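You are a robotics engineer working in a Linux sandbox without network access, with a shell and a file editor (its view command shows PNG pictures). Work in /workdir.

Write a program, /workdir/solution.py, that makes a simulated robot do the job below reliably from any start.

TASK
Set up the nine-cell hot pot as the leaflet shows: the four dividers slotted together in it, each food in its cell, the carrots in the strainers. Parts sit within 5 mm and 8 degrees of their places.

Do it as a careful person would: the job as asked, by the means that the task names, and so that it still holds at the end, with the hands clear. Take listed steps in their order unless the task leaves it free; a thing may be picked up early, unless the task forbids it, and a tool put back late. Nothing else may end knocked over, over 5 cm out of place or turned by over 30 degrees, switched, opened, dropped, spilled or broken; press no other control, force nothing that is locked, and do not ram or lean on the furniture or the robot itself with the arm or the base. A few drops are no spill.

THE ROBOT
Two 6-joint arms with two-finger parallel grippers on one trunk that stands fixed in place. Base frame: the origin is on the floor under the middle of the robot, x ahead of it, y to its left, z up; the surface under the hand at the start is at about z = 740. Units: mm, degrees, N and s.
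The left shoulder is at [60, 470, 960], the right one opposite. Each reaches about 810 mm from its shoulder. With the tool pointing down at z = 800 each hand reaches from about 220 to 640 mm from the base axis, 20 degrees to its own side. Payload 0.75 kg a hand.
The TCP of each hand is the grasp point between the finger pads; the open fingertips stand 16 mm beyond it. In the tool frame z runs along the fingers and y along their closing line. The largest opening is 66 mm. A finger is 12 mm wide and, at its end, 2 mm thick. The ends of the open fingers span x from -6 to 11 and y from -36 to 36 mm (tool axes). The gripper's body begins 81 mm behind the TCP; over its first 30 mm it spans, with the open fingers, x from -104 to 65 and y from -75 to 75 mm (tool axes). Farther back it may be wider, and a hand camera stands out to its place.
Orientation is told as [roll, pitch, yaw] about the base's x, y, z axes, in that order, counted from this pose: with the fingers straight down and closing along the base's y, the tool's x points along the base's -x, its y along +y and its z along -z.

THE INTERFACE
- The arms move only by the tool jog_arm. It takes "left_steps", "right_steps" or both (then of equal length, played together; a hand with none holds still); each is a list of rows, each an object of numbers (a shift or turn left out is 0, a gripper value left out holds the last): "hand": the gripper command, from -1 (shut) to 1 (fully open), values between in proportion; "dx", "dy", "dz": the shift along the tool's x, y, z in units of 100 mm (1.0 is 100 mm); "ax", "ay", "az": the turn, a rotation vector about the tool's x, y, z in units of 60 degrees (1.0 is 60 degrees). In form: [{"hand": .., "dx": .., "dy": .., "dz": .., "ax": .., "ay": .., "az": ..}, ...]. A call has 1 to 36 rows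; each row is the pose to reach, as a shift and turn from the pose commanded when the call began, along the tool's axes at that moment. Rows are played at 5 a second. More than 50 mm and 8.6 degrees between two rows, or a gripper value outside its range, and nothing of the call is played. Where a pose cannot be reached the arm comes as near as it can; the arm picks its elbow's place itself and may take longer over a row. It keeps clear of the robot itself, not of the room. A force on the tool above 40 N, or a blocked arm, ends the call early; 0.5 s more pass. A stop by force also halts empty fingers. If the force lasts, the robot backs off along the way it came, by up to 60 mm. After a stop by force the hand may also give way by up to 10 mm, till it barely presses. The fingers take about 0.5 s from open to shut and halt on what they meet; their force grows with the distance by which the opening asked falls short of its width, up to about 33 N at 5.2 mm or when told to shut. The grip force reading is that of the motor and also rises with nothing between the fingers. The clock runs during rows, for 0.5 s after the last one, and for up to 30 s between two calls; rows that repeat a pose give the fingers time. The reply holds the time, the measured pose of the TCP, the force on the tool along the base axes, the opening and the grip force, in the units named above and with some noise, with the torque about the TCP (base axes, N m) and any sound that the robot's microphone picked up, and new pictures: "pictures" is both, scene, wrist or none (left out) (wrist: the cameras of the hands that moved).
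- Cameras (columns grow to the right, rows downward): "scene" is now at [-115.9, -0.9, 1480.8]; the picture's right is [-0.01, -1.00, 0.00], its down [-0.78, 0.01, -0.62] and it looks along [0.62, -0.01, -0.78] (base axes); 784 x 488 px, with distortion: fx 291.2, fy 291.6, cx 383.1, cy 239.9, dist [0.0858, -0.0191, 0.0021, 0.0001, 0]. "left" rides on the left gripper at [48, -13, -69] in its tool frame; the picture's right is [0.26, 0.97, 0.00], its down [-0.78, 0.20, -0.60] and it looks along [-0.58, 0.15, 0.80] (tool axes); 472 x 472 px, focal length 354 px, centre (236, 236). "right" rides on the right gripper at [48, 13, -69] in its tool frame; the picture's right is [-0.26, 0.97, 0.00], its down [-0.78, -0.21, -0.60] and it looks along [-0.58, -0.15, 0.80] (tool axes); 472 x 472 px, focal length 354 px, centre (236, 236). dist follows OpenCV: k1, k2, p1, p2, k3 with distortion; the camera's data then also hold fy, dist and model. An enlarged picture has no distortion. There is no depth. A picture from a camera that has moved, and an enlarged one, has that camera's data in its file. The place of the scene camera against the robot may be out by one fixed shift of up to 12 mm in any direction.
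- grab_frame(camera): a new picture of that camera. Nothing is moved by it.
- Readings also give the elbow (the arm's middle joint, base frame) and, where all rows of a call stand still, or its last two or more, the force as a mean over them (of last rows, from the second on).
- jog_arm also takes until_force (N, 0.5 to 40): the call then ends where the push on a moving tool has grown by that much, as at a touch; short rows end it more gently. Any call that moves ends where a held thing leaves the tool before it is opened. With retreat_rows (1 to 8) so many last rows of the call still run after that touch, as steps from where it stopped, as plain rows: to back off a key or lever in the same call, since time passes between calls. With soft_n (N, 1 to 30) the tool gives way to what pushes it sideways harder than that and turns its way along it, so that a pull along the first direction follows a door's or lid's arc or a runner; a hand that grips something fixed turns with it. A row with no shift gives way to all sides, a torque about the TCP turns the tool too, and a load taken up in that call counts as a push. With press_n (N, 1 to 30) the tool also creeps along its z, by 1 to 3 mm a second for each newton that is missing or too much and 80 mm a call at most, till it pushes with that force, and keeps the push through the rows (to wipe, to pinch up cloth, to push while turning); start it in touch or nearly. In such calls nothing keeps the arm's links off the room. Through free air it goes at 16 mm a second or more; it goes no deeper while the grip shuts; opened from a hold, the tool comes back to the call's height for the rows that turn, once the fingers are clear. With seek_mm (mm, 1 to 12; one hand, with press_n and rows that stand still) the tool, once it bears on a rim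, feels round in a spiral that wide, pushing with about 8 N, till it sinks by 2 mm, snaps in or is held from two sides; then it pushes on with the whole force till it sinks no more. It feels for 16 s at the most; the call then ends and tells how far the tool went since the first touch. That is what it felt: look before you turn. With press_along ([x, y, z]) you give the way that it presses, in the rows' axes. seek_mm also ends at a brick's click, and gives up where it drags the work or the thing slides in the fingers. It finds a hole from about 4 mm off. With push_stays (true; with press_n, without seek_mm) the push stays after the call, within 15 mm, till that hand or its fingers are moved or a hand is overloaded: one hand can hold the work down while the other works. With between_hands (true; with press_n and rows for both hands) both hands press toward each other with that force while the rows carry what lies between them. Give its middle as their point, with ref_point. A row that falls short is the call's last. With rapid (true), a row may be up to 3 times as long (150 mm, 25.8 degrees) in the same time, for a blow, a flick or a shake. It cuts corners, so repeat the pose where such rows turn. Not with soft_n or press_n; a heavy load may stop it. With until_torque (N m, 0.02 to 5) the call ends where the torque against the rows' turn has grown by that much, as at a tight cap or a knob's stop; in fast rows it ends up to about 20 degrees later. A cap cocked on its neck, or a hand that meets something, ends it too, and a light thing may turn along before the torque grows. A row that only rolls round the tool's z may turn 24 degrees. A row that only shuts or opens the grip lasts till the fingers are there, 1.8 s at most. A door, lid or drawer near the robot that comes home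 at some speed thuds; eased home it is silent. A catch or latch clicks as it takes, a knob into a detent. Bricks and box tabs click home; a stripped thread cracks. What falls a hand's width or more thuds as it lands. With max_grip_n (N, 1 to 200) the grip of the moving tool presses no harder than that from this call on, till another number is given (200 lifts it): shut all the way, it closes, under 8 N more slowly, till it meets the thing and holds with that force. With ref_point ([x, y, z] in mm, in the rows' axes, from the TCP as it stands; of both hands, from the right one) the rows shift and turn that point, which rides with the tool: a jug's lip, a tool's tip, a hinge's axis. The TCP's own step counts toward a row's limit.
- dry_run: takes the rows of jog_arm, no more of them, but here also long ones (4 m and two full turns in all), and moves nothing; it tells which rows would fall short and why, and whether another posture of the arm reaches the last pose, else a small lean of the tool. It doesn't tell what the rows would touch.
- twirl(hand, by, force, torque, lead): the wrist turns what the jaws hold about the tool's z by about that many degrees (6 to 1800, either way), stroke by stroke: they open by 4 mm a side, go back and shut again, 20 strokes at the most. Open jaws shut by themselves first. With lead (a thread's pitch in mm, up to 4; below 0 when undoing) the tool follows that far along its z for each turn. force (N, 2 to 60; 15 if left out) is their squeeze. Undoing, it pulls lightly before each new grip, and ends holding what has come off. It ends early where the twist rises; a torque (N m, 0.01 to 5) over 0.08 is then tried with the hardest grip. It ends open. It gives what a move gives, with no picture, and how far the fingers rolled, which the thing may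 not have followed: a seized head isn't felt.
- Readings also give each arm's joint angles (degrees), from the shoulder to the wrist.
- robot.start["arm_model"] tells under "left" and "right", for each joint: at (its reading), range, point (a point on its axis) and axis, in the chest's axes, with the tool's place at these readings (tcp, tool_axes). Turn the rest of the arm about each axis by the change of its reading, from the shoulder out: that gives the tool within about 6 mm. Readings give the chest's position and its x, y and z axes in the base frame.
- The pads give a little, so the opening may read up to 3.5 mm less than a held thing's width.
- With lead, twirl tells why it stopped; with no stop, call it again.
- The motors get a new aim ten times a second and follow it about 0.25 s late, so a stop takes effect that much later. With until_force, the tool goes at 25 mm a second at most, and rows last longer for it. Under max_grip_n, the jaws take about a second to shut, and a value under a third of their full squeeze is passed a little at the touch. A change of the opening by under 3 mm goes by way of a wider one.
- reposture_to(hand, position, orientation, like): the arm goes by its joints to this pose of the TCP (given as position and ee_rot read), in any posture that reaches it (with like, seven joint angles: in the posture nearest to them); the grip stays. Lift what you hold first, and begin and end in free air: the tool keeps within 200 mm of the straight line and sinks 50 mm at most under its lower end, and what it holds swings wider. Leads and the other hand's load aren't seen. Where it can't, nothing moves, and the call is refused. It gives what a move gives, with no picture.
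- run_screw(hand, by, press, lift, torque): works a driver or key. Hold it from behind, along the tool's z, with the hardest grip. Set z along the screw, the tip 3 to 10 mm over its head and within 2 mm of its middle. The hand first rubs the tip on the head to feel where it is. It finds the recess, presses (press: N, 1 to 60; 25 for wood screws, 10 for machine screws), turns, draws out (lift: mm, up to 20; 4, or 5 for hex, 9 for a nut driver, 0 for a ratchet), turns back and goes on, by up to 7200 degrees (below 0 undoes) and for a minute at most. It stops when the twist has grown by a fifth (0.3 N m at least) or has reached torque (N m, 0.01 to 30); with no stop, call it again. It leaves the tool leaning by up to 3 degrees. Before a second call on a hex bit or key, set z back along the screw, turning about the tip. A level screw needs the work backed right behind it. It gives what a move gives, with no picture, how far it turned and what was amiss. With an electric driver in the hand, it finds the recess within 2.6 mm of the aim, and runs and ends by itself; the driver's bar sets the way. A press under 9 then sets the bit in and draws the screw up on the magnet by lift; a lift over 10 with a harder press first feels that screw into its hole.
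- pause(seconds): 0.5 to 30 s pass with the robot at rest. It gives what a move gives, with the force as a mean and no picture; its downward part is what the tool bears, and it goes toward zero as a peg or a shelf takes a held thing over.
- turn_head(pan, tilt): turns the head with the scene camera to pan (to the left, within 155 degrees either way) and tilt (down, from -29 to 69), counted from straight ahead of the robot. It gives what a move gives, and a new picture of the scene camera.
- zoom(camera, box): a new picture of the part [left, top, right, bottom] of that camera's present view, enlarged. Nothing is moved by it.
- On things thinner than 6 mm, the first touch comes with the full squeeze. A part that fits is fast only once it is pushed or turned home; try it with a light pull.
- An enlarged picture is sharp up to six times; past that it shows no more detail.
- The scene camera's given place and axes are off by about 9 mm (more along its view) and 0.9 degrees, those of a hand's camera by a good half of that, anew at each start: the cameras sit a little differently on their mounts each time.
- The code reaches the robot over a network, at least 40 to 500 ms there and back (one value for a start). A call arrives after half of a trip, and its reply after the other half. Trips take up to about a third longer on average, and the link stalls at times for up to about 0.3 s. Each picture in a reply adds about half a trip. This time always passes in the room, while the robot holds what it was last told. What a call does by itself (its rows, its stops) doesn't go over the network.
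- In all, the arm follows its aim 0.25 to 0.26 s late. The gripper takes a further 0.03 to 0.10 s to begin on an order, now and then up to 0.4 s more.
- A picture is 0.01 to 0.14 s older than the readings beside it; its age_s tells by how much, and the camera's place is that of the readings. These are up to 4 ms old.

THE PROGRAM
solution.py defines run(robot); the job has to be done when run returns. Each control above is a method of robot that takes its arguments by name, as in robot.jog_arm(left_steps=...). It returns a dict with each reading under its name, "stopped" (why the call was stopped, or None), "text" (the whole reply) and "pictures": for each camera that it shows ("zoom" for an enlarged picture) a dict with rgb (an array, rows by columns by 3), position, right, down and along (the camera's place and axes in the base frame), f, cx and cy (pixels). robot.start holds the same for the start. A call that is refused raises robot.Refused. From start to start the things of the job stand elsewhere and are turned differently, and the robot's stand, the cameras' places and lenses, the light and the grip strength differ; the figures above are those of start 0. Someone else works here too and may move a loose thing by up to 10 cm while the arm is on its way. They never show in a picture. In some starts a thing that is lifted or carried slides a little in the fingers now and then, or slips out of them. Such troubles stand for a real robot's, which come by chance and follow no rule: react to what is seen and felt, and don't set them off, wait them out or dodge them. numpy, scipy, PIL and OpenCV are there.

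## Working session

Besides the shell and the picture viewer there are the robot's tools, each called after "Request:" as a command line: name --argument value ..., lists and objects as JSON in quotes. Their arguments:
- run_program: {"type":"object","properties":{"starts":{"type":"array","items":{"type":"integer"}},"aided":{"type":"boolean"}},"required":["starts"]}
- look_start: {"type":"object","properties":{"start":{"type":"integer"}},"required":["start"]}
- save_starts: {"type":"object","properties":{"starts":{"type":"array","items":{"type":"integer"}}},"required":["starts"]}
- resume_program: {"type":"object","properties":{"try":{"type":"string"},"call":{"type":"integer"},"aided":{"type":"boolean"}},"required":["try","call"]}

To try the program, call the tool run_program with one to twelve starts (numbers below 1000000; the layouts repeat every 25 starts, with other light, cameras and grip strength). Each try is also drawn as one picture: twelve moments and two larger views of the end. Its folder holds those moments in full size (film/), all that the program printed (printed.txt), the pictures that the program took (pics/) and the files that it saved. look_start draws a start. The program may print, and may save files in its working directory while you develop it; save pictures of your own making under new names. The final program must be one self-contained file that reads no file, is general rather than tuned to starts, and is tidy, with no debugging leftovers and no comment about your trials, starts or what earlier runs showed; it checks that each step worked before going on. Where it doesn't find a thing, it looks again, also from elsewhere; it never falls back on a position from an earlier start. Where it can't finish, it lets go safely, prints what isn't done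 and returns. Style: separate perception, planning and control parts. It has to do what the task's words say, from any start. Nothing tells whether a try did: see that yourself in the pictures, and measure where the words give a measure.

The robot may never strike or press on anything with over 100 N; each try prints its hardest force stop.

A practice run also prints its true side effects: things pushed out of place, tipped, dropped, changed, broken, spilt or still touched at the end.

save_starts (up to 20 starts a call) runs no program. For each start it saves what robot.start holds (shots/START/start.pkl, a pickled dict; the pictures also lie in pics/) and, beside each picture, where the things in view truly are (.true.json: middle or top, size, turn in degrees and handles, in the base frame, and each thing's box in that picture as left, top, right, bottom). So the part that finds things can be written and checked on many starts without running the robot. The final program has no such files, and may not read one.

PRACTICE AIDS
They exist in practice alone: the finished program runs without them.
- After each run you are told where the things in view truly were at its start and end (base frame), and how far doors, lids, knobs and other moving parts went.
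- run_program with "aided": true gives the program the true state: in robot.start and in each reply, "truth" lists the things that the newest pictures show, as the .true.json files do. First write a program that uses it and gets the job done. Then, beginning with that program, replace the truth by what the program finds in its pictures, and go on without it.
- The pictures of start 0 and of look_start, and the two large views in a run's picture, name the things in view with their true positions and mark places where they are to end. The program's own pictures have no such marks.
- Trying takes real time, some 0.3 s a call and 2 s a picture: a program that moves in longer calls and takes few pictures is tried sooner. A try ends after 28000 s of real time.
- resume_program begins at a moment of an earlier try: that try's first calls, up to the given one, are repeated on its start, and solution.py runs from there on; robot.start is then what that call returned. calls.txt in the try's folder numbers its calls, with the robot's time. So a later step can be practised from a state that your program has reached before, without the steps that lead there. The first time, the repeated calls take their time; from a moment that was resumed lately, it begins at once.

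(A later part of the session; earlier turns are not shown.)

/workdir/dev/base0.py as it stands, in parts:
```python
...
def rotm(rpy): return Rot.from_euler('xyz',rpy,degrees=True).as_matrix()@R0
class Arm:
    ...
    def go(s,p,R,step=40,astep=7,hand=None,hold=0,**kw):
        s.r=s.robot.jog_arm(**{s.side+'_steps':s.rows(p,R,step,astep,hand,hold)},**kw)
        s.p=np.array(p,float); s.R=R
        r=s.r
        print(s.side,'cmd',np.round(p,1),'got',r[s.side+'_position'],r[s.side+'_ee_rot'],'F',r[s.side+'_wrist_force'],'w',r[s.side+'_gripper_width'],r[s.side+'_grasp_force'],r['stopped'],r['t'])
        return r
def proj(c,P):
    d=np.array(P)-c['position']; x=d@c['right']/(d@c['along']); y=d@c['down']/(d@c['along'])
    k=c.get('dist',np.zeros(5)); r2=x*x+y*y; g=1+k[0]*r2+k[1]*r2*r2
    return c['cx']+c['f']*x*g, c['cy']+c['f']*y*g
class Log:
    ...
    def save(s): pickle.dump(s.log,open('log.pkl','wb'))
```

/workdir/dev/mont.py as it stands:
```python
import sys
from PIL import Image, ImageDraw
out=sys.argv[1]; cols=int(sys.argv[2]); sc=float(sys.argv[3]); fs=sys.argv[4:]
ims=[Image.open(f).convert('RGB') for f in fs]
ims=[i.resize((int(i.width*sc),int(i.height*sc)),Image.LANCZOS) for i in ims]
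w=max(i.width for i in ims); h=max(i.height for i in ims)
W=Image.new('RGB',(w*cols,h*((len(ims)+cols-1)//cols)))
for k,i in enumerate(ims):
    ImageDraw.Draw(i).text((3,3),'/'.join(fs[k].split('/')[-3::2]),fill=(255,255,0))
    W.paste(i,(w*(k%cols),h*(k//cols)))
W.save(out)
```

View /workdir/pics/a.png

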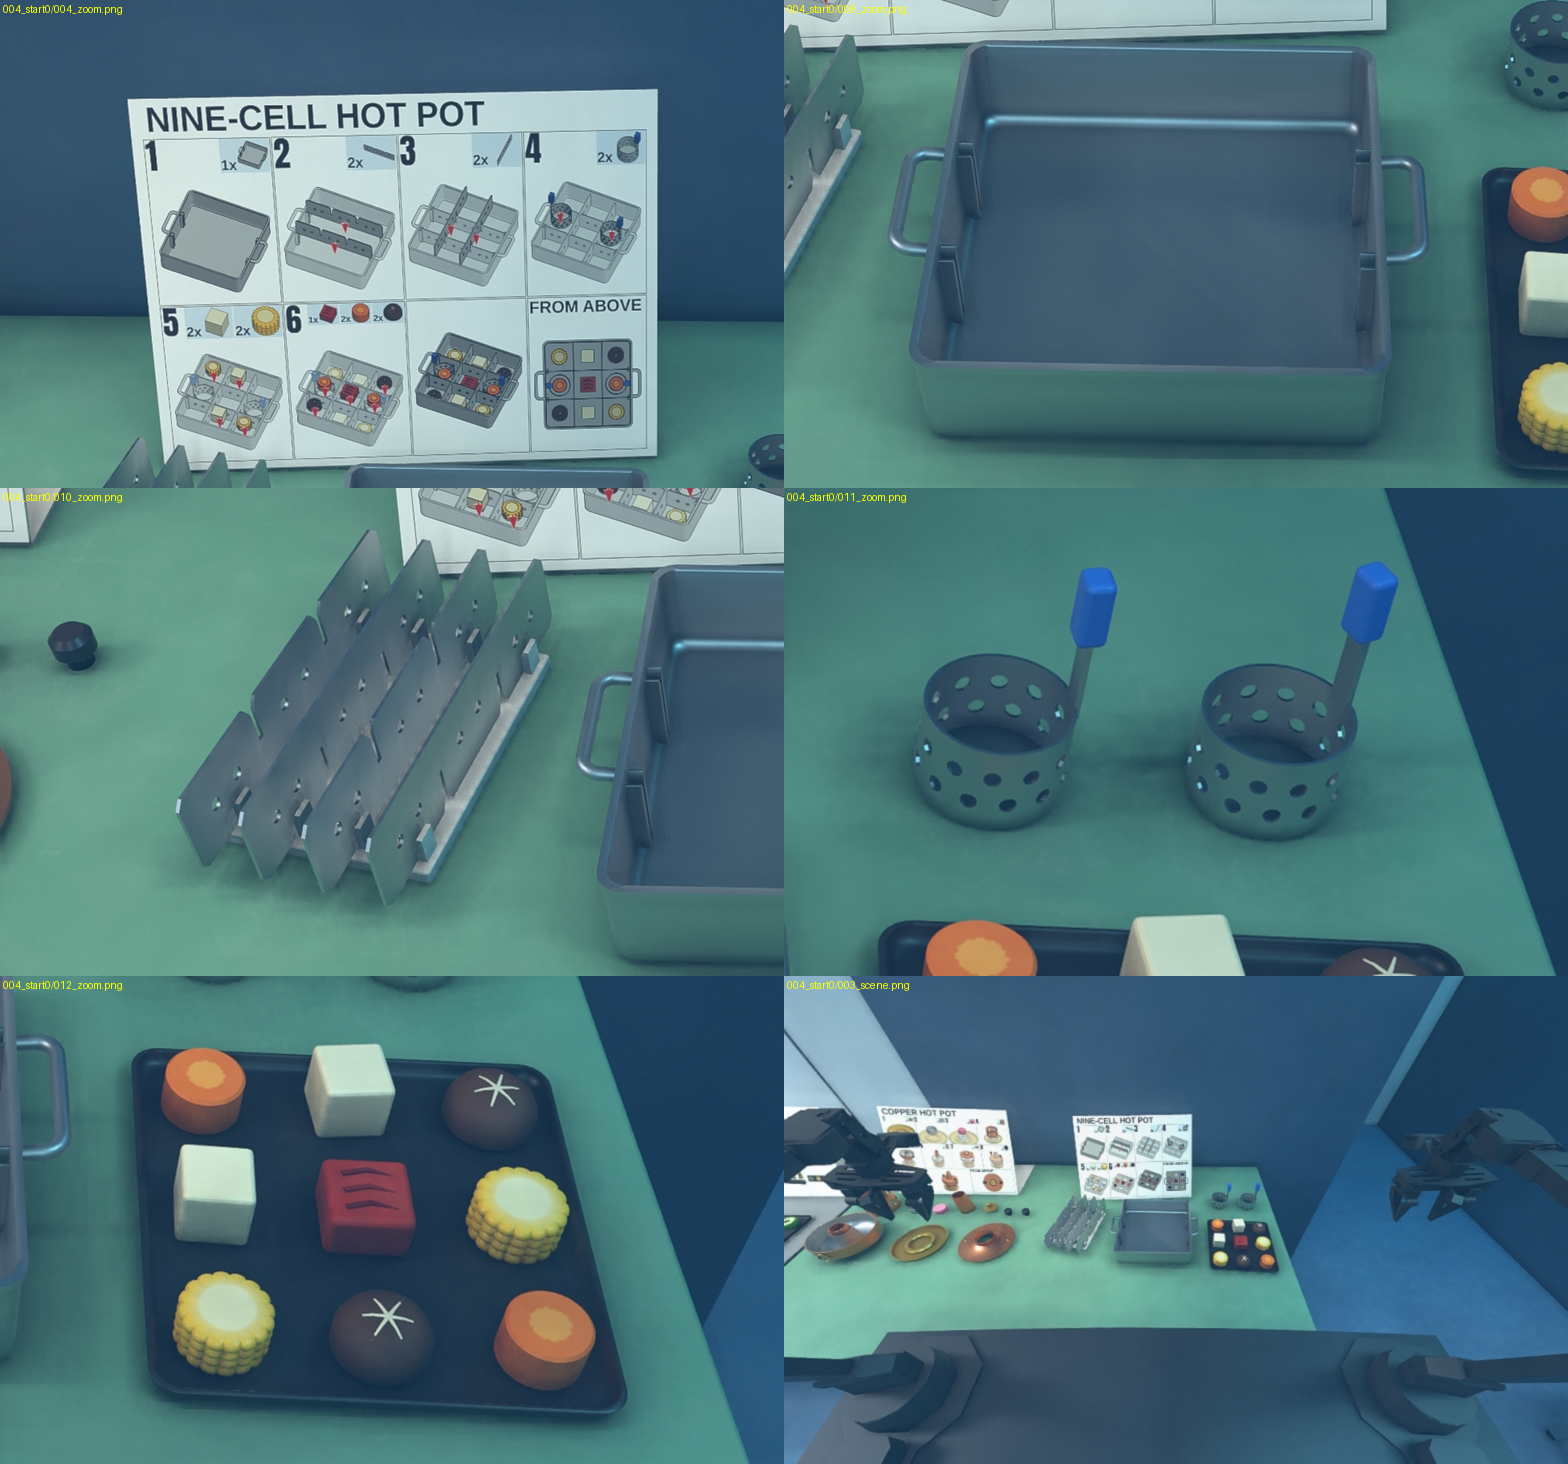

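View /workdir/pics/b.png

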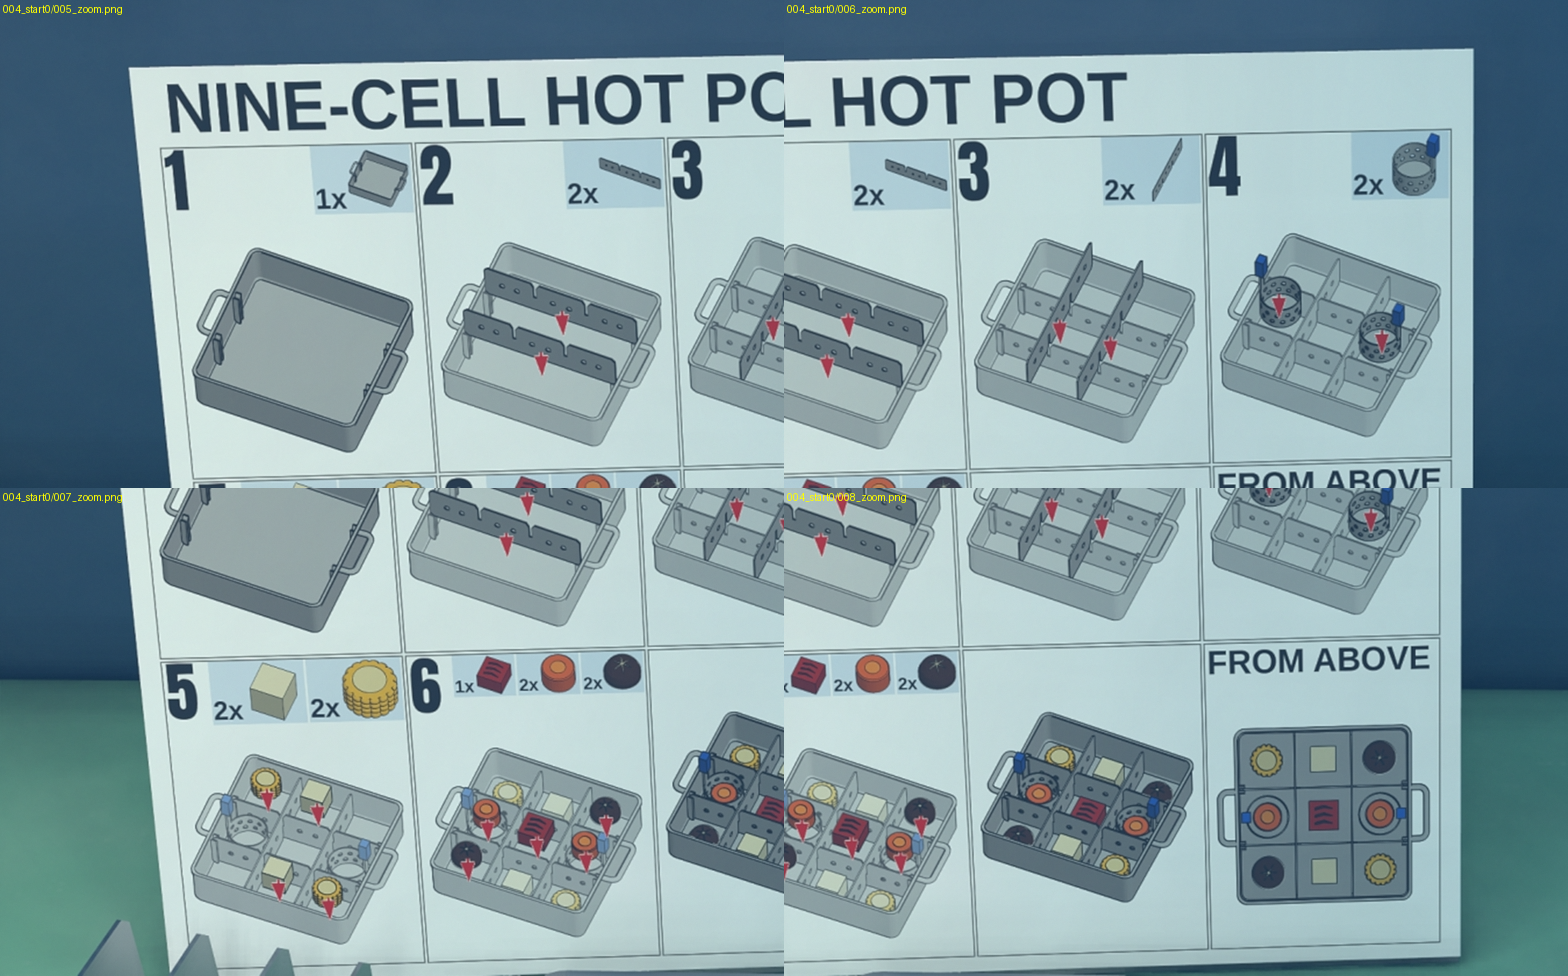

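```bash
cd /workdir; sed -i 's/^ims=\[Image.open/import os\nif os.path.exists(out): os.remove(out)\nims=[Image.open/' dev/mont.py; P=runs/005_start0/pics; python3 dev/mont.py pics/a.png 3 1 $P/009_right.png $P/013_zoom.png $P/023_left.png $P/024_left.png $P/026_zoom.png $P/028_left.png $P/031_left.png $P/018_right.png $P/020_right.png;  python3 dev/mont.py pics/b.png 2 1 $P/007_zoom.png $P/030_zoom.png
```

```text
(no output)
```

View /workdir/pics/a.png

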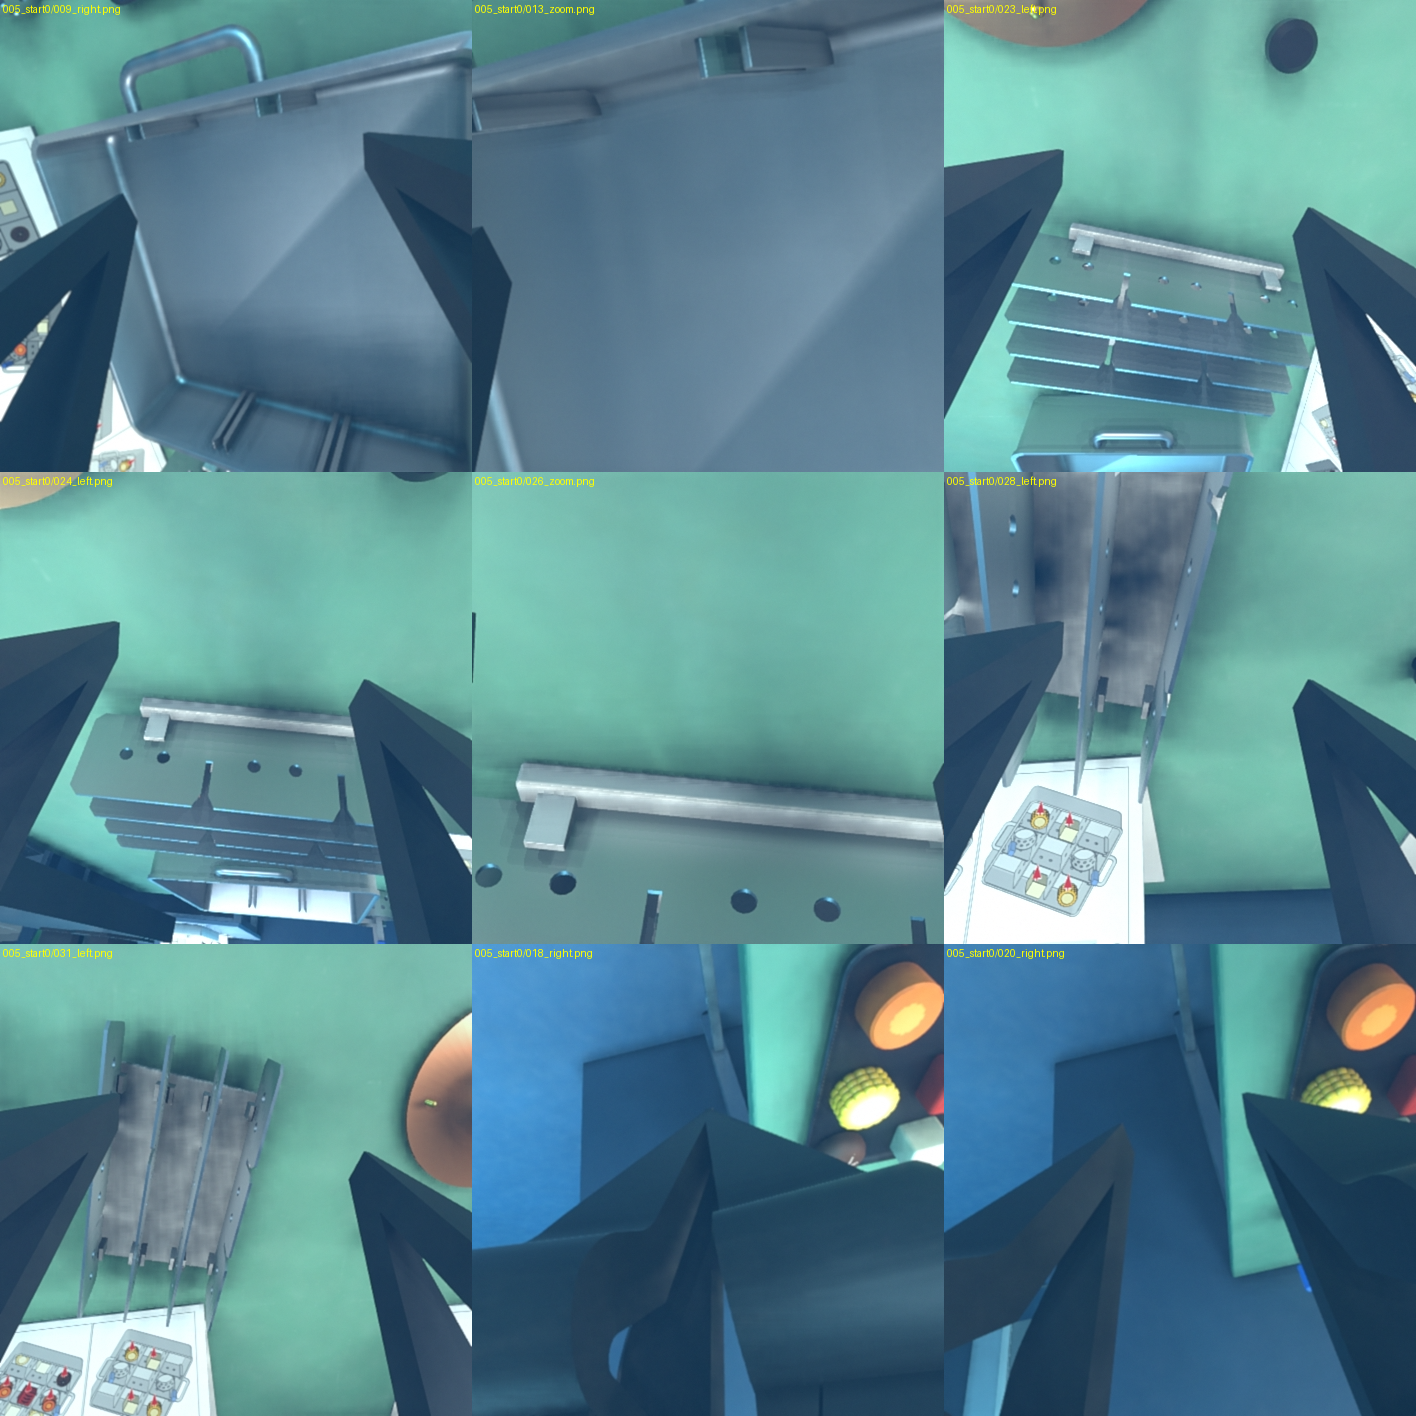

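View /workdir/pics/b.png

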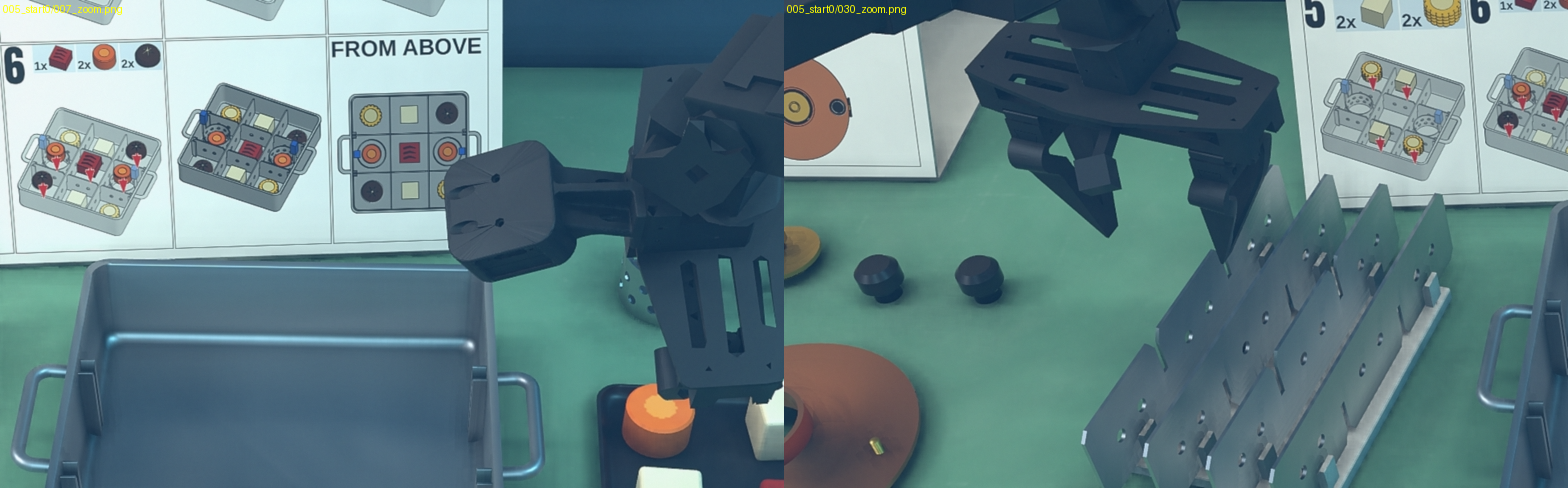

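```bash
cd /workdir; cat > dev/kin0.py <<'EOF'
import numpy as np
from scipy.spatial.transform import Rotation as Rot
def Rz(a): c,s=np.cos(a),np.sin(a); return np.array([[c,-s,0],[s,c,0],[0,0,1]])
def Ry(a): c,s=np.cos(a),np.sin(a); return np.array([[c,0,s],[0,1,0],[-s,0,c]])
class Kin:
    def __init__(s,start,side):
        m=start['arm_model'][side]; k=[0,1,3,4,5,6]
        s.q0=np.array(m['at'])[k]; s.pt=np.array(m['point'])[k]+[0,0,960]; a=np.array(m['axis'])[k]; s.ax=a/np.linalg.norm(a,axis=1)[:,None]
        s.tcp=np.array(m['tcp'])+[0,0,960]; s.Rt=Rot.from_matrix(np.array(m['tool_axes']).T).as_matrix()
    def fk(s,q,jac=False):
        R=np.eye(3); t=np.zeros(3); A=[];P=[]
        for i in range(6):
            A.append(R@s.ax[i]); P.append(R@s.pt[i]+t)
            Ri=Rot.from_rotvec(s.ax[i]*np.radians(q[i]-s.q0[i])).as_matrix()
            t=t+R@(s.pt[i]-Ri@s.pt[i]); R=R@Ri
        p=R@s.tcp+t; Rt=R@s.Rt
        if jac: return p,Rt,np.vstack([np.cross(A,p-np.array(P)).T*np.pi/180,np.array(A).T])
        return p,Rt
    def ik(s,p,R,q):
        q=np.array(q,float)
        for _ in range(50):
            a,B,J=s.fk(q,True); e=np.r_[p-a,Rot.from_matrix(R@B.T).as_rotvec(degrees=True)]
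            if np.abs(e).max()<1e-4: break
            d=np.linalg.solve(J.T@J+1e-4*np.eye(6),J.T@e); q+=d*min(1,15/np.abs(d).max())
        return q
EOF
python3 - <<'EOF'
import sys,pickle; sys.path.insert(0,'/workdir/dev')
from kin0 import *; from base0 import rotm
np.set_printoptions(precision=2,suppress=True,linewidth=150)
L=pickle.load(open('/workdir/runs/005_start0/log.pkl','rb'))
for side in('left','right'):
    K=Kin(L[0][2],side)
    for n,kw,r in L[::3]:
        if side+'_position' not in r: continue
        q=np.array(r[side+'_joint angles'])[[0,1,3,4,5,6]]; p,R=K.fk(q)
        s=''
        if side in r['pictures']:
            c=r['pictures'][side]; Rr=rotm(r[side+'_ee_rot']); s=str(Rr.T@(c['position']-r[side+'_position']))+str(np.round(Rr.T@c['right']*100,2))+str(np.round(Rr.T@c['along']*100,2))
        print(side,p-r[side+'_position'],Rot.from_matrix(R@rotm(r[side+'_ee_rot']).T).as_rotvec(degrees=True),s)
EOF
cat dev/base0.py dev/kin0.py > solution.py; cat >> solution.py <<'EOF'
def run(robot):
    robot=Log(robot)
    L=Arm(robot,'left'); Rr=Arm(robot,'right')
    c=robot.turn_head(pan=0,tilt=50)['pictures']['scene']
    def z(P,w=130,h=81):
        u,v=proj(c,P); r=robot.zoom(camera='scene',box=[int(u-w/2),int(v-h/2),int(u+w/2),int(v+h/2)])
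    print(robot.dry_run(left_steps=[dict(dz=0.1)]))
    print(robot.dry_run(left_steps=[dict(dx=-5)]))
    r=robot.reposture_to(hand='left',position=[350,100,950],orientation=[0,0,-90]); print(r['text'])
    L.p=np.array([350,100,950.]); L.R=rotm([0,0,-90])
    L.go([415,32,860],rotm([0,0,-90]),hold=1,pictures='wrist')
    L.go([415,32,797],rotm([0,0,-90]),step=10,hold=1,hand=0.2,pictures='wrist')
    L.go([415,32,797],rotm([0,0,-90]),hold=3,hand=-1)
    for x in (400,350,300,250,215):
        L.go([x,32,797],rotm([0,0,-90]),step=8)
    z([330,32,772],150,100)
    L.go([215,32,797],rotm([0,0,-90]),hold=3,hand=0.2)
    L.go([215,32,880],rotm([0,0,-90]),step=15)
    L.go([330,250,900],rotm([0,0,-90]),hand=1,hold=1,pictures='both')
    z([330,32,772],150,100)
    robot.save()
EOF
```

```text
left [ 0.3  -0.13  0.05] [ 0.03 -0.09 -0.04] [ 47.77 -12.7  -69.2 ][25.62 96.66 -0.05][-57.79  15.35  80.15]
left [ 0.09 -0.04 -0.2 ] [-0.05 -0.02 -0.02] 
left [-0.03  0.15 -0.04] [ 0.01 -0.02 -0.02] 
left [-0.23 -0.05 -0.34] [ 0.01  0.08 -0.02] 
left [ 0.03 -0.08  0.08] [ 0.03 -0.02 -0.02] 
right [ 0.31 -0.38  0.23] [ 0.01 -0.08 -0.05] [ 47.42  12.72 -69.77][-25.49  96.7   -0.05][-57.8  -15.2   80.18]
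right [ 0.12 -0.35 -0.68] [-0.04 -0.   -0.04] [ 47.6   12.92 -69.55][-25.54  96.68  -0.03][-57.78 -15.23  80.19]
right [-0.06 -0.25  0.43] [ 0.   -0.03  0.  ] [ 47.55  12.27 -69.82][-25.45  96.7    0.01][-57.67 -15.19  80.26]
right [ 0.27 -0.2   0.16] [ 0.01 -0.01 -0.06] [ 47.38  12.86 -69.55][-25.5   96.7   -0.06][-57.81 -15.19  80.17]
right [ 0.33 -0.25  0.58] [-0.01 -0.09 -0.12] [ 47.34  13.3  -69.43][-25.6   96.67  -0.02][-57.76 -15.28  80.19]
```

Request:
run_program --starts '[0]'

```text
start 0: the program ran to its end; ended at 25 s after 17 calls; force stops 0; side effects: none; picture: runs/006_start0/film.png
truly, at the start (base frame, mm): square pot middle [532.0, 32.0, 772.0], turned -91.0 degrees; slotted divider middle [577.0, 346.0, 777.0], turned -13.0 degrees; slotted divider middle [560.0, 278.0, 777.0], turned -13.0 degrees; slotted divider middle [569.0, 312.0, 777.0], turned -13.0 degrees; slotted divider middle [552.0, 244.0, 777.0], turned -13.0 degrees; strainer middle [691.0, -206.0, 790.0], turned -84.0 degrees; strainer middle [687.0, -310.0, 790.0], turned -66.0 degrees; corn round middle [428.0, -176.0, 756.0], turned -101.0 degrees; corn round middle [492.0, -322.0, 756.0], turned -91.0 degrees; tofu cube middle [499.0, -180.0, 761.0], turned -95.0 degrees; tofu cube middle [567.0, -254.0, 761.0], turned -87.0 degrees; shiitake mushroom middle [425.0, -247.0, 756.0], turned -99.0 degrees; shiitake mushroom middle [563.0, -325.0, 756.0], turned -85.0 degrees; carrot round middle [421.0, -318.0, 756.0], turned -97.0 degrees; carrot round middle [570.0, -183.0, 756.0], turned -89.0 degrees; soup base block middle [496.0, -251.0, 757.0], turned -93.0 degrees
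truly, at the end (base frame, mm): square pot middle [347.0, 37.0, 772.0], turned -91.0 degrees; slotted divider middle [577.0, 346.0, 777.0], turned -13.0 degrees; slotted divider middle [560.0, 278.0, 777.0], turned -13.0 degrees; slotted divider middle [569.0, 312.0, 777.0], turned -13.0 degrees; slotted divider middle [552.0, 244.0, 777.0], turned -13.0 degrees; strainer middle [691.0, -206.0, 790.0], turned -84.0 degrees; strainer middle [687.0, -310.0, 790.0], turned -66.0 degrees; corn round middle [428.0, -176.0, 756.0], turned -101.0 degrees; corn round middle [492.0, -322.0, 756.0], turned -91.0 degrees; tofu cube middle [499.0, -180.0, 761.0], turned -95.0 degrees; tofu cube middle [567.0, -254.0, 761.0], turned -87.0 degrees; shiitake mushroom middle [425.0, -247.0, 756.0], turned -99.0 degrees; shiitake mushroom middle [563.0, -325.0, 756.0], turned -85.0 degrees; carrot round middle [421.0, -318.0, 756.0], turned -97.0 degrees; carrot round middle [570.0, -183.0, 756.0], turned -89.0 degrees; soup base block middle [496.0, -251.0, 757.0], turned -93.0 degrees
{'stopped': None, 'text': 'every row is in reach', 'every row is in reach': '', 'pictures': {}}
{'stopped': None, 'text': 'left hand would fall short: row 1 (row 1: the arm is stretched; short by 411.0 mm and 0.0 degrees; no clear posture reaches the last pose from here)', 'left hand would fall short': 'row 1 (row 1: the arm is stretched; short by 411.0 mm and 0.0 degrees; no clear posture reaches the last pose from here)', 'pictures': {}}
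t: 3.6
left_position: [347.8, 99.4, 935.5]
left_ee_rot: [-1.2, 1.6, -89.9]
left_wrist_force: [3.6, -4.3, 0.2]
left_torque: [0.03, 0.03, 0.03]
left_gripper_width: 66.0
left_grasp_force: 0.1
left_joint angles: [52.2, 25.8, 0.0, 77.5, 0.0, 78.7, -37.8]
left_elbow: [174.4, 324.5, 1205.2]
right_position: [416.5, -337.3, 1063.5]
right_ee_rot: [-0.3, 1.1, 0.1]
right_wrist_force: [-1.2, 0.1, -1.4]
right_torque: [-0.02, -0.05, -0.02]
right_gripper_width: 66.0
right_grasp_force: 0.1
right_joint angles: [20.3, 4.8, 0.0, 83.4, 0.1, 92.9, 20.2]
right_elbow: [139.1, -440.5, 1253.4]
chest position: [0.1, 0.0, 960.0]
chest axes: [[1.0, 0.0, 0.0], [0.0, 1.0, 0.0], [0.0, 0.0, 1.0]]
head pan, tilt: [0.1, 50.0]
left cmd [415  32 860] got [407.7, 36.4, 848.5] [-1.1, 1.3, -90.0] F [-5.0, 7.1, -0.3] w 66.0 0.1 None 5.3
left cmd [415  32 797] got [410.9, 32.6, 789.6] [-0.5, 0.6, -90.0] F [0.8, -2.1, 0.6] w 39.9 0.1 None 7.6
left cmd [415  32 797] got [412.9, 34.9, 789.3] [-0.5, 0.7, -89.8] F [-1.3, 1.5, 2.2] w 3.2 32.9 None 9.4
left cmd [400  32 797] got [409.4, 37.5, 789.2] [0.1, 0.2, -89.7] F [9.5, -8.2, 3.6] w 3.3 32.8 None 10.4
left cmd [350  32 797] got [367.5, 43.1, 789.4] [0.1, 0.7, -88.5] F [9.4, -5.1, 4.2] w 3.3 32.7 None 12.5
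left cmd [300  32 797] got [317.6, 42.4, 789.9] [0.2, 0.8, -88.6] F [9.8, -5.4, 4.2] w 3.3 33.3 None 14.5
left cmd [250  32 797] got [267.3, 40.6, 790.0] [0.2, 0.9, -88.7] F [8.2, -3.6, 4.7] w 3.3 33.0 None 16.6
left cmd [215  32 797] got [231.7, 39.0, 790.3] [0.3, 0.9, -88.7] F [8.8, -5.8, 3.9] w 3.3 33.1 None 18.2
left cmd [215  32 797] got [222.9, 38.2, 788.4] [-0.2, 0.9, -89.2] F [4.5, -3.5, 0.7] w 38.7 0.1 None 20.2
left cmd [215  32 880] got [213.9, 41.1, 860.4] [-0.8, 2.6, -90.1] F [-0.1, 0.9, -3.2] w 39.3 0.1 None 22.0
left cmd [330 250 900] got [327.2, 249.6, 893.1] [-0.9, 0.9, -89.8] F [3.6, -3.2, 0.2] w 66.0 0.0 None 24.3
```

```bash
cd /workdir; P=runs/006_start0/pics; ls $P | grep png | tr '\n' ' '; python3 dev/mont.py pics/a.png 2 1 $(ls $P/*.png | tail -3 | grep -v left)
cat dev/base0.py dev/kin0.py > solution.py; cat >> solution.py <<'EOF'
def run(robot):
    robot=Log(robot)
    L=Arm(robot,'left'); Rr=Arm(robot,'right'); K=Kin(robot.start,'left')
    np.set_printoptions(precision=2,suppress=True,linewidth=150)
    c=robot.turn_head(pan=0,tilt=50)['pictures']['scene']
    def z(P,w=130,h=81):
        u,v=proj(c,P); r=robot.zoom(camera='scene',box=[int(u-w/2),int(v-h/2),int(u+w/2),int(v+h/2)])
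    r=robot.reposture_to(hand='left',position=[340,30,900],orientation=[0,0,-90])
    L.p=np.array([340,30,900.]); L.R=rotm([0,0,-90])
    Q=lambda r:K.ik(np.array(r['left_position']),rotm(r['left_ee_rot']),np.array(r['left_joint angles'])[[0,1,3,4,5,6]])
    q0=K.ik(L.p,L.R,Q(r)); print(q0)
    def play(qs,tag='',**kw):
        rows=[]
        for q in qs:
            p,R=K.fk(q); rows+=L.rows(p,R,1e4,1e4)
        r=robot.jog_arm(left_steps=rows,**kw); L.p,L.R=p,R
        print(tag,'cmd',qs[-1]-q0,'got',Q(r)-q0,'dp',np.array(r['left_position'])-K.fk(q0)[0],r['t'],r['stopped'] or '')
    one=np.ones(6)
    for a in list(np.arange(0,3.1,.5))+list(np.arange(2.5,-3.1,-.5))+list(np.arange(-2.5,0.1,.5))+[.1,.2,.3,.4,.5]:
        play([q0+a*one*[1,1,-1,1,1,1]],'step')
    for t in (1,3,10):
        r=robot.pause(seconds=t); print('pause',Q(r)-q0)
    amp=np.array([1.5,1.5,1.5,2,2,2])
    for s in (1,-1):
        play([q0+s*3*one*[1,1,-1,1,1,1]*k for k in(.5,1)],'off')
        play([q0+s*amp*[1,1,-1,1,1,1]*(1-k/12)*(-1)**k for k in range(13)],'dith1')
        play([q0+s*3*one*[1,1,-1,1,1,1]*k for k in(.5,1)],'off')
        play([q0+s*amp*[1,1,-1,1,1,1]*(1-(k//2)/12)*(-1)**(k//2) for k in range(26)],'dith2')
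    robot.save()
EOF
```

```text
000_left.png 000_right.png 000_scene.png 001_scene.png 005_left.png 006_left.png 015_zoom.png 019_left.png 019_scene.png 020_zoom.png 
```

View /workdir/pics/a.png

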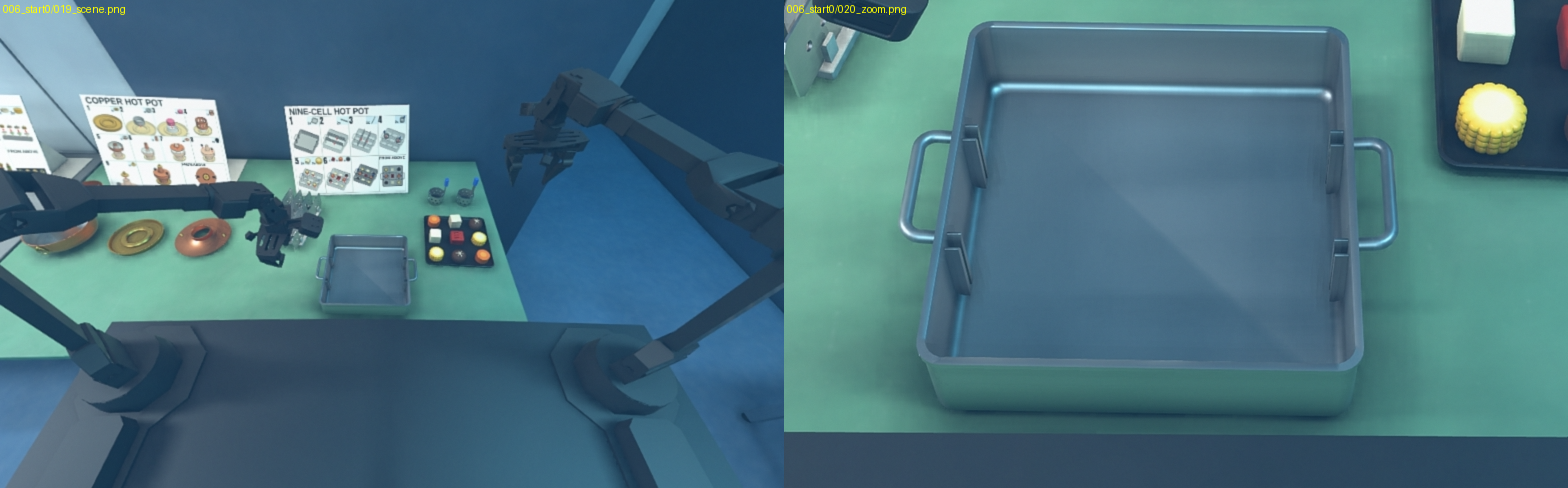

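Request:
run_program --starts '[0]'

```text
start 0: the program ran to its end; ended at 69 s after 43 calls; force stops 0; side effects: none; picture: runs/007_start0/film.png
truly, at the start (base frame, mm): square pot middle [532.0, 32.0, 772.0], turned -91.0 degrees; slotted divider middle [577.0, 346.0, 777.0], turned -13.0 degrees; slotted divider middle [560.0, 278.0, 777.0], turned -13.0 degrees; slotted divider middle [569.0, 312.0, 777.0], turned -13.0 degrees; slotted divider middle [552.0, 244.0, 777.0], turned -13.0 degrees; strainer middle [691.0, -206.0, 790.0], turned -84.0 degrees; strainer middle [687.0, -310.0, 790.0], turned -66.0 degrees; corn round middle [428.0, -176.0, 756.0], turned -101.0 degrees; corn round middle [492.0, -322.0, 756.0], turned -91.0 degrees; tofu cube middle [499.0, -180.0, 761.0], turned -95.0 degrees; tofu cube middle [567.0, -254.0, 761.0], turned -87.0 degrees; shiitake mushroom middle [425.0, -247.0, 756.0], turned -99.0 degrees; shiitake mushroom middle [563.0, -325.0, 756.0], turned -85.0 degrees; carrot round middle [421.0, -318.0, 756.0], turned -97.0 degrees; carrot round middle [570.0, -183.0, 756.0], turned -89.0 degrees; soup base block middle [496.0, -251.0, 757.0], turned -93.0 degrees
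truly, at the end (base frame, mm): square pot middle [532.0, 32.0, 772.0], turned -91.0 degrees; slotted divider middle [577.0, 346.0, 777.0], turned -13.0 degrees; slotted divider middle [560.0, 278.0, 777.0], turned -13.0 degrees; slotted divider middle [569.0, 312.0, 777.0], turned -13.0 degrees; slotted divider middle [552.0, 244.0, 777.0], turned -13.0 degrees; strainer middle [691.0, -206.0, 790.0], turned -84.0 degrees; strainer middle [687.0, -310.0, 790.0], turned -66.0 degrees; corn round middle [428.0, -176.0, 756.0], turned -101.0 degrees; corn round middle [492.0, -322.0, 756.0], turned -91.0 degrees; tofu cube middle [499.0, -180.0, 761.0], turned -95.0 degrees; tofu cube middle [567.0, -254.0, 761.0], turned -87.0 degrees; shiitake mushroom middle [425.0, -247.0, 756.0], turned -99.0 degrees; shiitake mushroom middle [563.0, -325.0, 756.0], turned -85.0 degrees; carrot round middle [421.0, -318.0, 756.0], turned -97.0 degrees; carrot round middle [570.0, -183.0, 756.0], turned -89.0 degrees; soup base block middle [496.0, -251.0, 757.0], turned -93.0 degrees
 got [-1.26  0.52  1.75 -1.55 -1.48 -1.29] dp [ 11.9  12.2 -13.6] 17.3 
step cmd [-2. -2.  2. -2. -2. -2.] got [-1.89  0.17  1.88 -1.64 -1.69 -1.71] dp [ 17.2  15.2 -11.1] 18.3 
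step cmd [-2.5 -2.5  2.5 -2.5 -2.5 -2.5] got [-2.21 -0.25  2.29 -2.38 -2.07 -2.24] dp [21.5 18.3 -9.3] 19.2 
step cmd [-3. -3.  3. -3. -3. -3.] got [-2.78 -1.02  3.18 -2.76 -3.07 -2.59] dp [26.8 21.9 -6.7] 20.0 
step cmd [-2.5 -2.5  2.5 -2.5 -2.5 -2.5] got [-2.74 -1.1   3.38 -2.49 -2.52 -2.53] dp [24.2 23.5 -7.1] 20.9 
step cmd [-2. -2.  2. -2. -2. -2.] got [-2.04 -1.1   2.93 -2.4  -1.98 -1.97] dp [19.  19.4 -4.8] 21.9 
step cmd [-1.5 -1.5  1.5 -1.5 -1.5 -1.5] got [-1.61 -1.    2.54 -1.8  -1.65 -1.79] dp [14.5 15.6 -3.8] 22.7 
step cmd [-1. -1.  1. -1. -1. -1.] got [-1.19 -0.22  1.62 -1.28 -0.79 -1.2 ] dp [10.2 12.1 -6.2] 23.6 
step cmd [-0.5 -0.5  0.5 -0.5 -0.5 -0.5] got [-0.67  0.44  0.93 -0.62 -0.09 -0.82] dp [ 4.4  8.2 -8.7] 24.4 
step cmd [0. 0. 0. 0. 0. 0.] got [-0.15  0.5   1.02 -0.18 -0.32 -0.11] dp [-0.6  4.6 -9.7] 25.5 
step cmd [ 0.1  0.1 -0.1  0.1  0.1  0.1] got [-0.06  0.64  0.97 -0.26 -0.11 -0.1 ] dp [ -1.4   4.9 -10.7] 26.4 
step cmd [ 0.2  0.2 -0.2  0.2  0.2  0.2] got [-0.08  0.66  0.95  0.12 -0.11 -0.1 ] dp [ -2.3   4.2 -10.8] 27.3 
step cmd [ 0.3  0.3 -0.3  0.3  0.3  0.3] got [ 0.13  0.92  0.56  0.07  0.46 -0.07] dp [ -4.    3.7 -11.1] 28.1 
step cmd [ 0.4  0.4 -0.4  0.4  0.4  0.4] got [0.33 0.98 0.45 0.08 0.51 0.22] dp [ -5.4   2.5 -11.1] 29.0 
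step cmd [ 0.5  0.5 -0.5  0.5  0.5  0.5] got [0.37 0.96 0.47 0.05 0.37 0.27] dp [ -5.4   2.  -11.1] 29.9 
pause [0.39 1.   0.43 0.05 0.37 0.29]
pause [0.42 1.02 0.43 0.05 0.35 0.32]
pause [0.49 1.05 0.45 0.11 0.21 0.37]
off cmd [ 3.  3. -3.  3.  3.  3.] got [ 2.97  3.44 -1.9   2.77  2.99  2.62] dp [-34.3 -13.6 -21.1] 46.9 
dith1 cmd [0. 0. 0. 0. 0. 0.] got [ 0.09  1.52  0.71 -0.01 -0.34  0.11] dp [ -2.8   2.9 -17.4] 50.1 
off cmd [ 3.  3. -3.  3.  3.  3.] got [ 3.    3.51 -1.96  2.68  2.94  2.57] dp [-34.1 -13.9 -21.4] 51.2 
dith2 cmd [0. 0. 0. 0. 0. 0.] got [-0.15  1.39  0.45  0.03 -0.04 -0.24] dp [ -0.9   3.7 -14.9] 57.1 
off cmd [-3. -3.  3. -3. -3. -3.] got [-2.94 -0.76  2.64 -2.79 -2.57 -2.66] dp [28.4 22.4 -6.3] 58.1 
dith1 cmd [0. 0. 0. 0. 0. 0.] got [ 0.06  0.94  0.59 -0.1   0.3   0.1 ] dp [ -2.8   4.  -11.5] 61.4 
off cmd [-3. -3.  3. -3. -3. -3.] got [-2.81 -0.91  3.04 -2.85 -2.74 -2.52] dp [27.  22.8 -7. ] 62.5 
dith2 cmd [0. 0. 0. 0. 0. 0.] got [ 0.13  1.57  0.34  0.13 -0.06  0.11] dp [ -3.1   1.9 -16. ] 68.5
```

```bash
cd /workdir; head -18 runs/007_start0/printed.txt; python3 - <<'EOF'
import json,numpy as np,cv2
c=json.load(open('/workdir/runs/006_start0/pics/019_scene.json'))
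def back(u,v,z):
    K=np.array([[c['f'],0,c['cx']],[0,c['fy'],c['cy']],[0,0,1]]); x,y=cv2.undistortPoints(np.array([[[u,v]]],float),K,np.array(c['dist']))[0,0]
    d=np.array(c['along'])+x*np.array(c['right'])+y*np.array(c['down']); p=np.array(c['position']); return np.round(p+d*(z-p[2])/d[2])
print('table front',back(10,358,740),back(80,357,740),'right',back(525,320,740),back(476,162,740),'plate',back(370,320,740),back(370,320,833))
print('leaflet foot',back(296,195,740),back(409,193,740))
EOF
```

```text
[ 57.53  37.11  65.12  -0.03  77.81 -32.52]
step cmd [0. 0. 0. 0. 0. 0.] got [ 0.23  0.26  0.64 -0.05 -0.45  0.24] dp [-2.5  0.4 -5.6] 4.2 
step cmd [ 0.5  0.5 -0.5  0.5  0.5  0.5] got [0.21 1.   0.53 0.56 0.23 0.2 ] dp [ -5.6   1.7 -11.7] 5.0 
step cmd [ 1.  1. -1.  1.  1.  1.] got [0.69 1.44 0.17 1.02 0.78 0.5 ] dp [-11.   -0.8 -13.8] 5.9 
step cmd [ 1.5  1.5 -1.5  1.5  1.5  1.5] got [ 1.18  2.23 -0.62  1.45  1.46  1.22] dp [-15.9  -4.1 -16.9] 6.8 
step cmd [ 2.  2. -2.  2.  2.  2.] got [ 1.77  2.75 -1.23  1.88  2.25  1.65] dp [-22.   -7.1 -18.4] 7.6 
step cmd [ 2.5  2.5 -2.5  2.5  2.5  2.5] got [ 2.21  3.06 -1.32  2.49  2.22  2.07] dp [-27.2 -10.2 -20.7] 8.5 
step cmd [ 3.  3. -3.  3.  3.  3.] got [ 2.87  3.48 -1.77  2.64  2.64  2.52] dp [-32.8 -13.4 -22.2] 9.3 
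step cmd [ 2.5  2.5 -2.5  2.5  2.5  2.5] got [ 2.69  3.56 -2.03  2.6   2.68  2.55] dp [-30.8 -13.4 -21.7] 10.2 
step cmd [ 2.  2. -2.  2.  2.  2.] got [ 2.2   3.55 -1.97  2.02  2.21  2.35] dp [-24.5 -11.4 -22. ] 11.1 
step cmd [ 1.5  1.5 -1.5  1.5  1.5  1.5] got [ 1.68  3.62 -1.93  1.54  2.09  2.13] dp [-19.   -8.4 -22.9] 11.9 
step cmd [ 1.  1. -1.  1.  1.  1.] got [ 1.18  3.01 -0.73  1.09  0.8   1.38] dp [-13.9  -4.9 -23.6] 12.9 
step cmd [ 0.5  0.5 -0.5  0.5  0.5  0.5] got [ 0.63  2.65 -0.44  0.84  0.64  0.58] dp [ -9.1  -1.6 -21.8] 13.8 
step cmd [0. 0. 0. 0. 0. 0.] got [ 0.21  1.96  0.29  0.2  -0.13  0.38] dp [ -4.    1.4 -19.3] 14.7 
step cmd [-0.5 -0.5  0.5 -0.5 -0.5 -0.5] got [-0.24  1.42  0.7  -0.32 -0.53 -0.26] dp [  1.1   4.4 -16.4] 15.6 
step cmd [-1. -1.  1. -1. -1. -1.] got [-0.69  1.03  1.24 -0.82 -1.23 -0.59] dp [  6.1   7.2 -15.6] 16.4 
step cmd [-1.5 -1.5  1.5 -1.5 -1.5 -1.5] got [-1.26  0.52  1.75 -1.55 -1.48 -1.29] dp [ 11.9  12.2 -13.6] 17.3 
step cmd [-2. -2.  2. -2. -2. -2.] got [-1.89  0.17  1.88 -1.64 -1.69 -1.71] dp [ 17.2  15.2 -11.1] 18.3 
table front [151. 873. 740.] [149. 718. 740.] right [ 233. -376.  740.] [ 939. -391.  740.] plate [228.  36. 740.] [185.  31. 833.]
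leaflet foot [731. 331. 740.] [744. -98. 740.]
```

```bash
cd /workdir; cat dev/base0.py dev/kin0.py > solution.py; cat >> solution.py <<'EOF'
def run(robot):
    robot=Log(robot)
    L=Arm(robot,'left'); Rr=Arm(robot,'right'); K=Kin(robot.start,'left')
    np.set_printoptions(precision=2,suppress=True,linewidth=150)
    r=robot.reposture_to(hand='left',position=[330,30,870],orientation=[0,0,-90])
    L.p=np.array([330,30,870.]); L.R=rotm([0,0,-90])
    Q=lambda r:K.ik(np.array(r['left_position']),rotm(r['left_ee_rot']),np.array(r['left_joint angles'])[[0,1,3,4,5,6]])
    q0=K.ik(L.p,L.R,Q(r)); D=[]; S={'q':Q(r)}
    def play(qs,tag='',**kw):
        rows=[]
        for q in qs:
            p,R=K.fk(q); rows+=L.rows(p,R,1e4,1e4)
        r=robot.jog_arm(left_steps=rows,**kw); L.p,L.R=p,R
        D.append((tag,S['q'],np.array(qs),Q(r),r)); S['q']=Q(r)
    sag=np.array([0,1.3,0.55,0,-0.1,0]); band=np.array([.22,.72,.45,.15,.15,.3]); sg=np.array([1,1,-1,1,1,1])
    for n in (1,2):
      for a in np.arange(0.1,1.35,.15):
        for s in (1,1,-1,-1):
            c=S['q']-sag
            play([c+s*sg*(band+a)]*n+[c],('pulse',n,a,s))
    for d in (0.1,.2,.3,.5,.8):
        for s in (1,1,1,-1,-1,-1):
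            c=S['q']-sag+s*sg*d
            play([c-s*sg*(band+1)]*2+[c+s*sg*band],('back',1,d,s))
    for d in (.5,.8,1.2,2,3):
      for n in (1,3):
        for s in (1,-1,1,-1):
            c=S['q']-sag
            play([c+s*sg*(band+d*(k+1)/n) for k in range(n)],('ramp',n,d,s))
    for d in D: d[4].pop('pictures')
    pickle.dump(D,open('D.pkl','wb'))
    robot.save()
EOF
cat > dev/anj.py <<'EOF'
import pickle,sys,numpy as np,itertools
np.set_printoptions(precision=2,suppress=True,linewidth=200)
D=pickle.load(open(sys.argv[1]+'/D.pkl','rb')); sg=np.array([1,1,-1,1,1,1])
for k,g in itertools.groupby(D,lambda d:d[0][:3]):
    g=list(g); M=np.array([(d[3]-d[1])*sg*d[0][3] for d in g])
    print(k[0],k[1],'%.2f'%k[2],' | '.join(' '.join('%3d'%(100*v) for v in M[:,j]) for j in range(6)))
EOF
```

```text
(no output)
```

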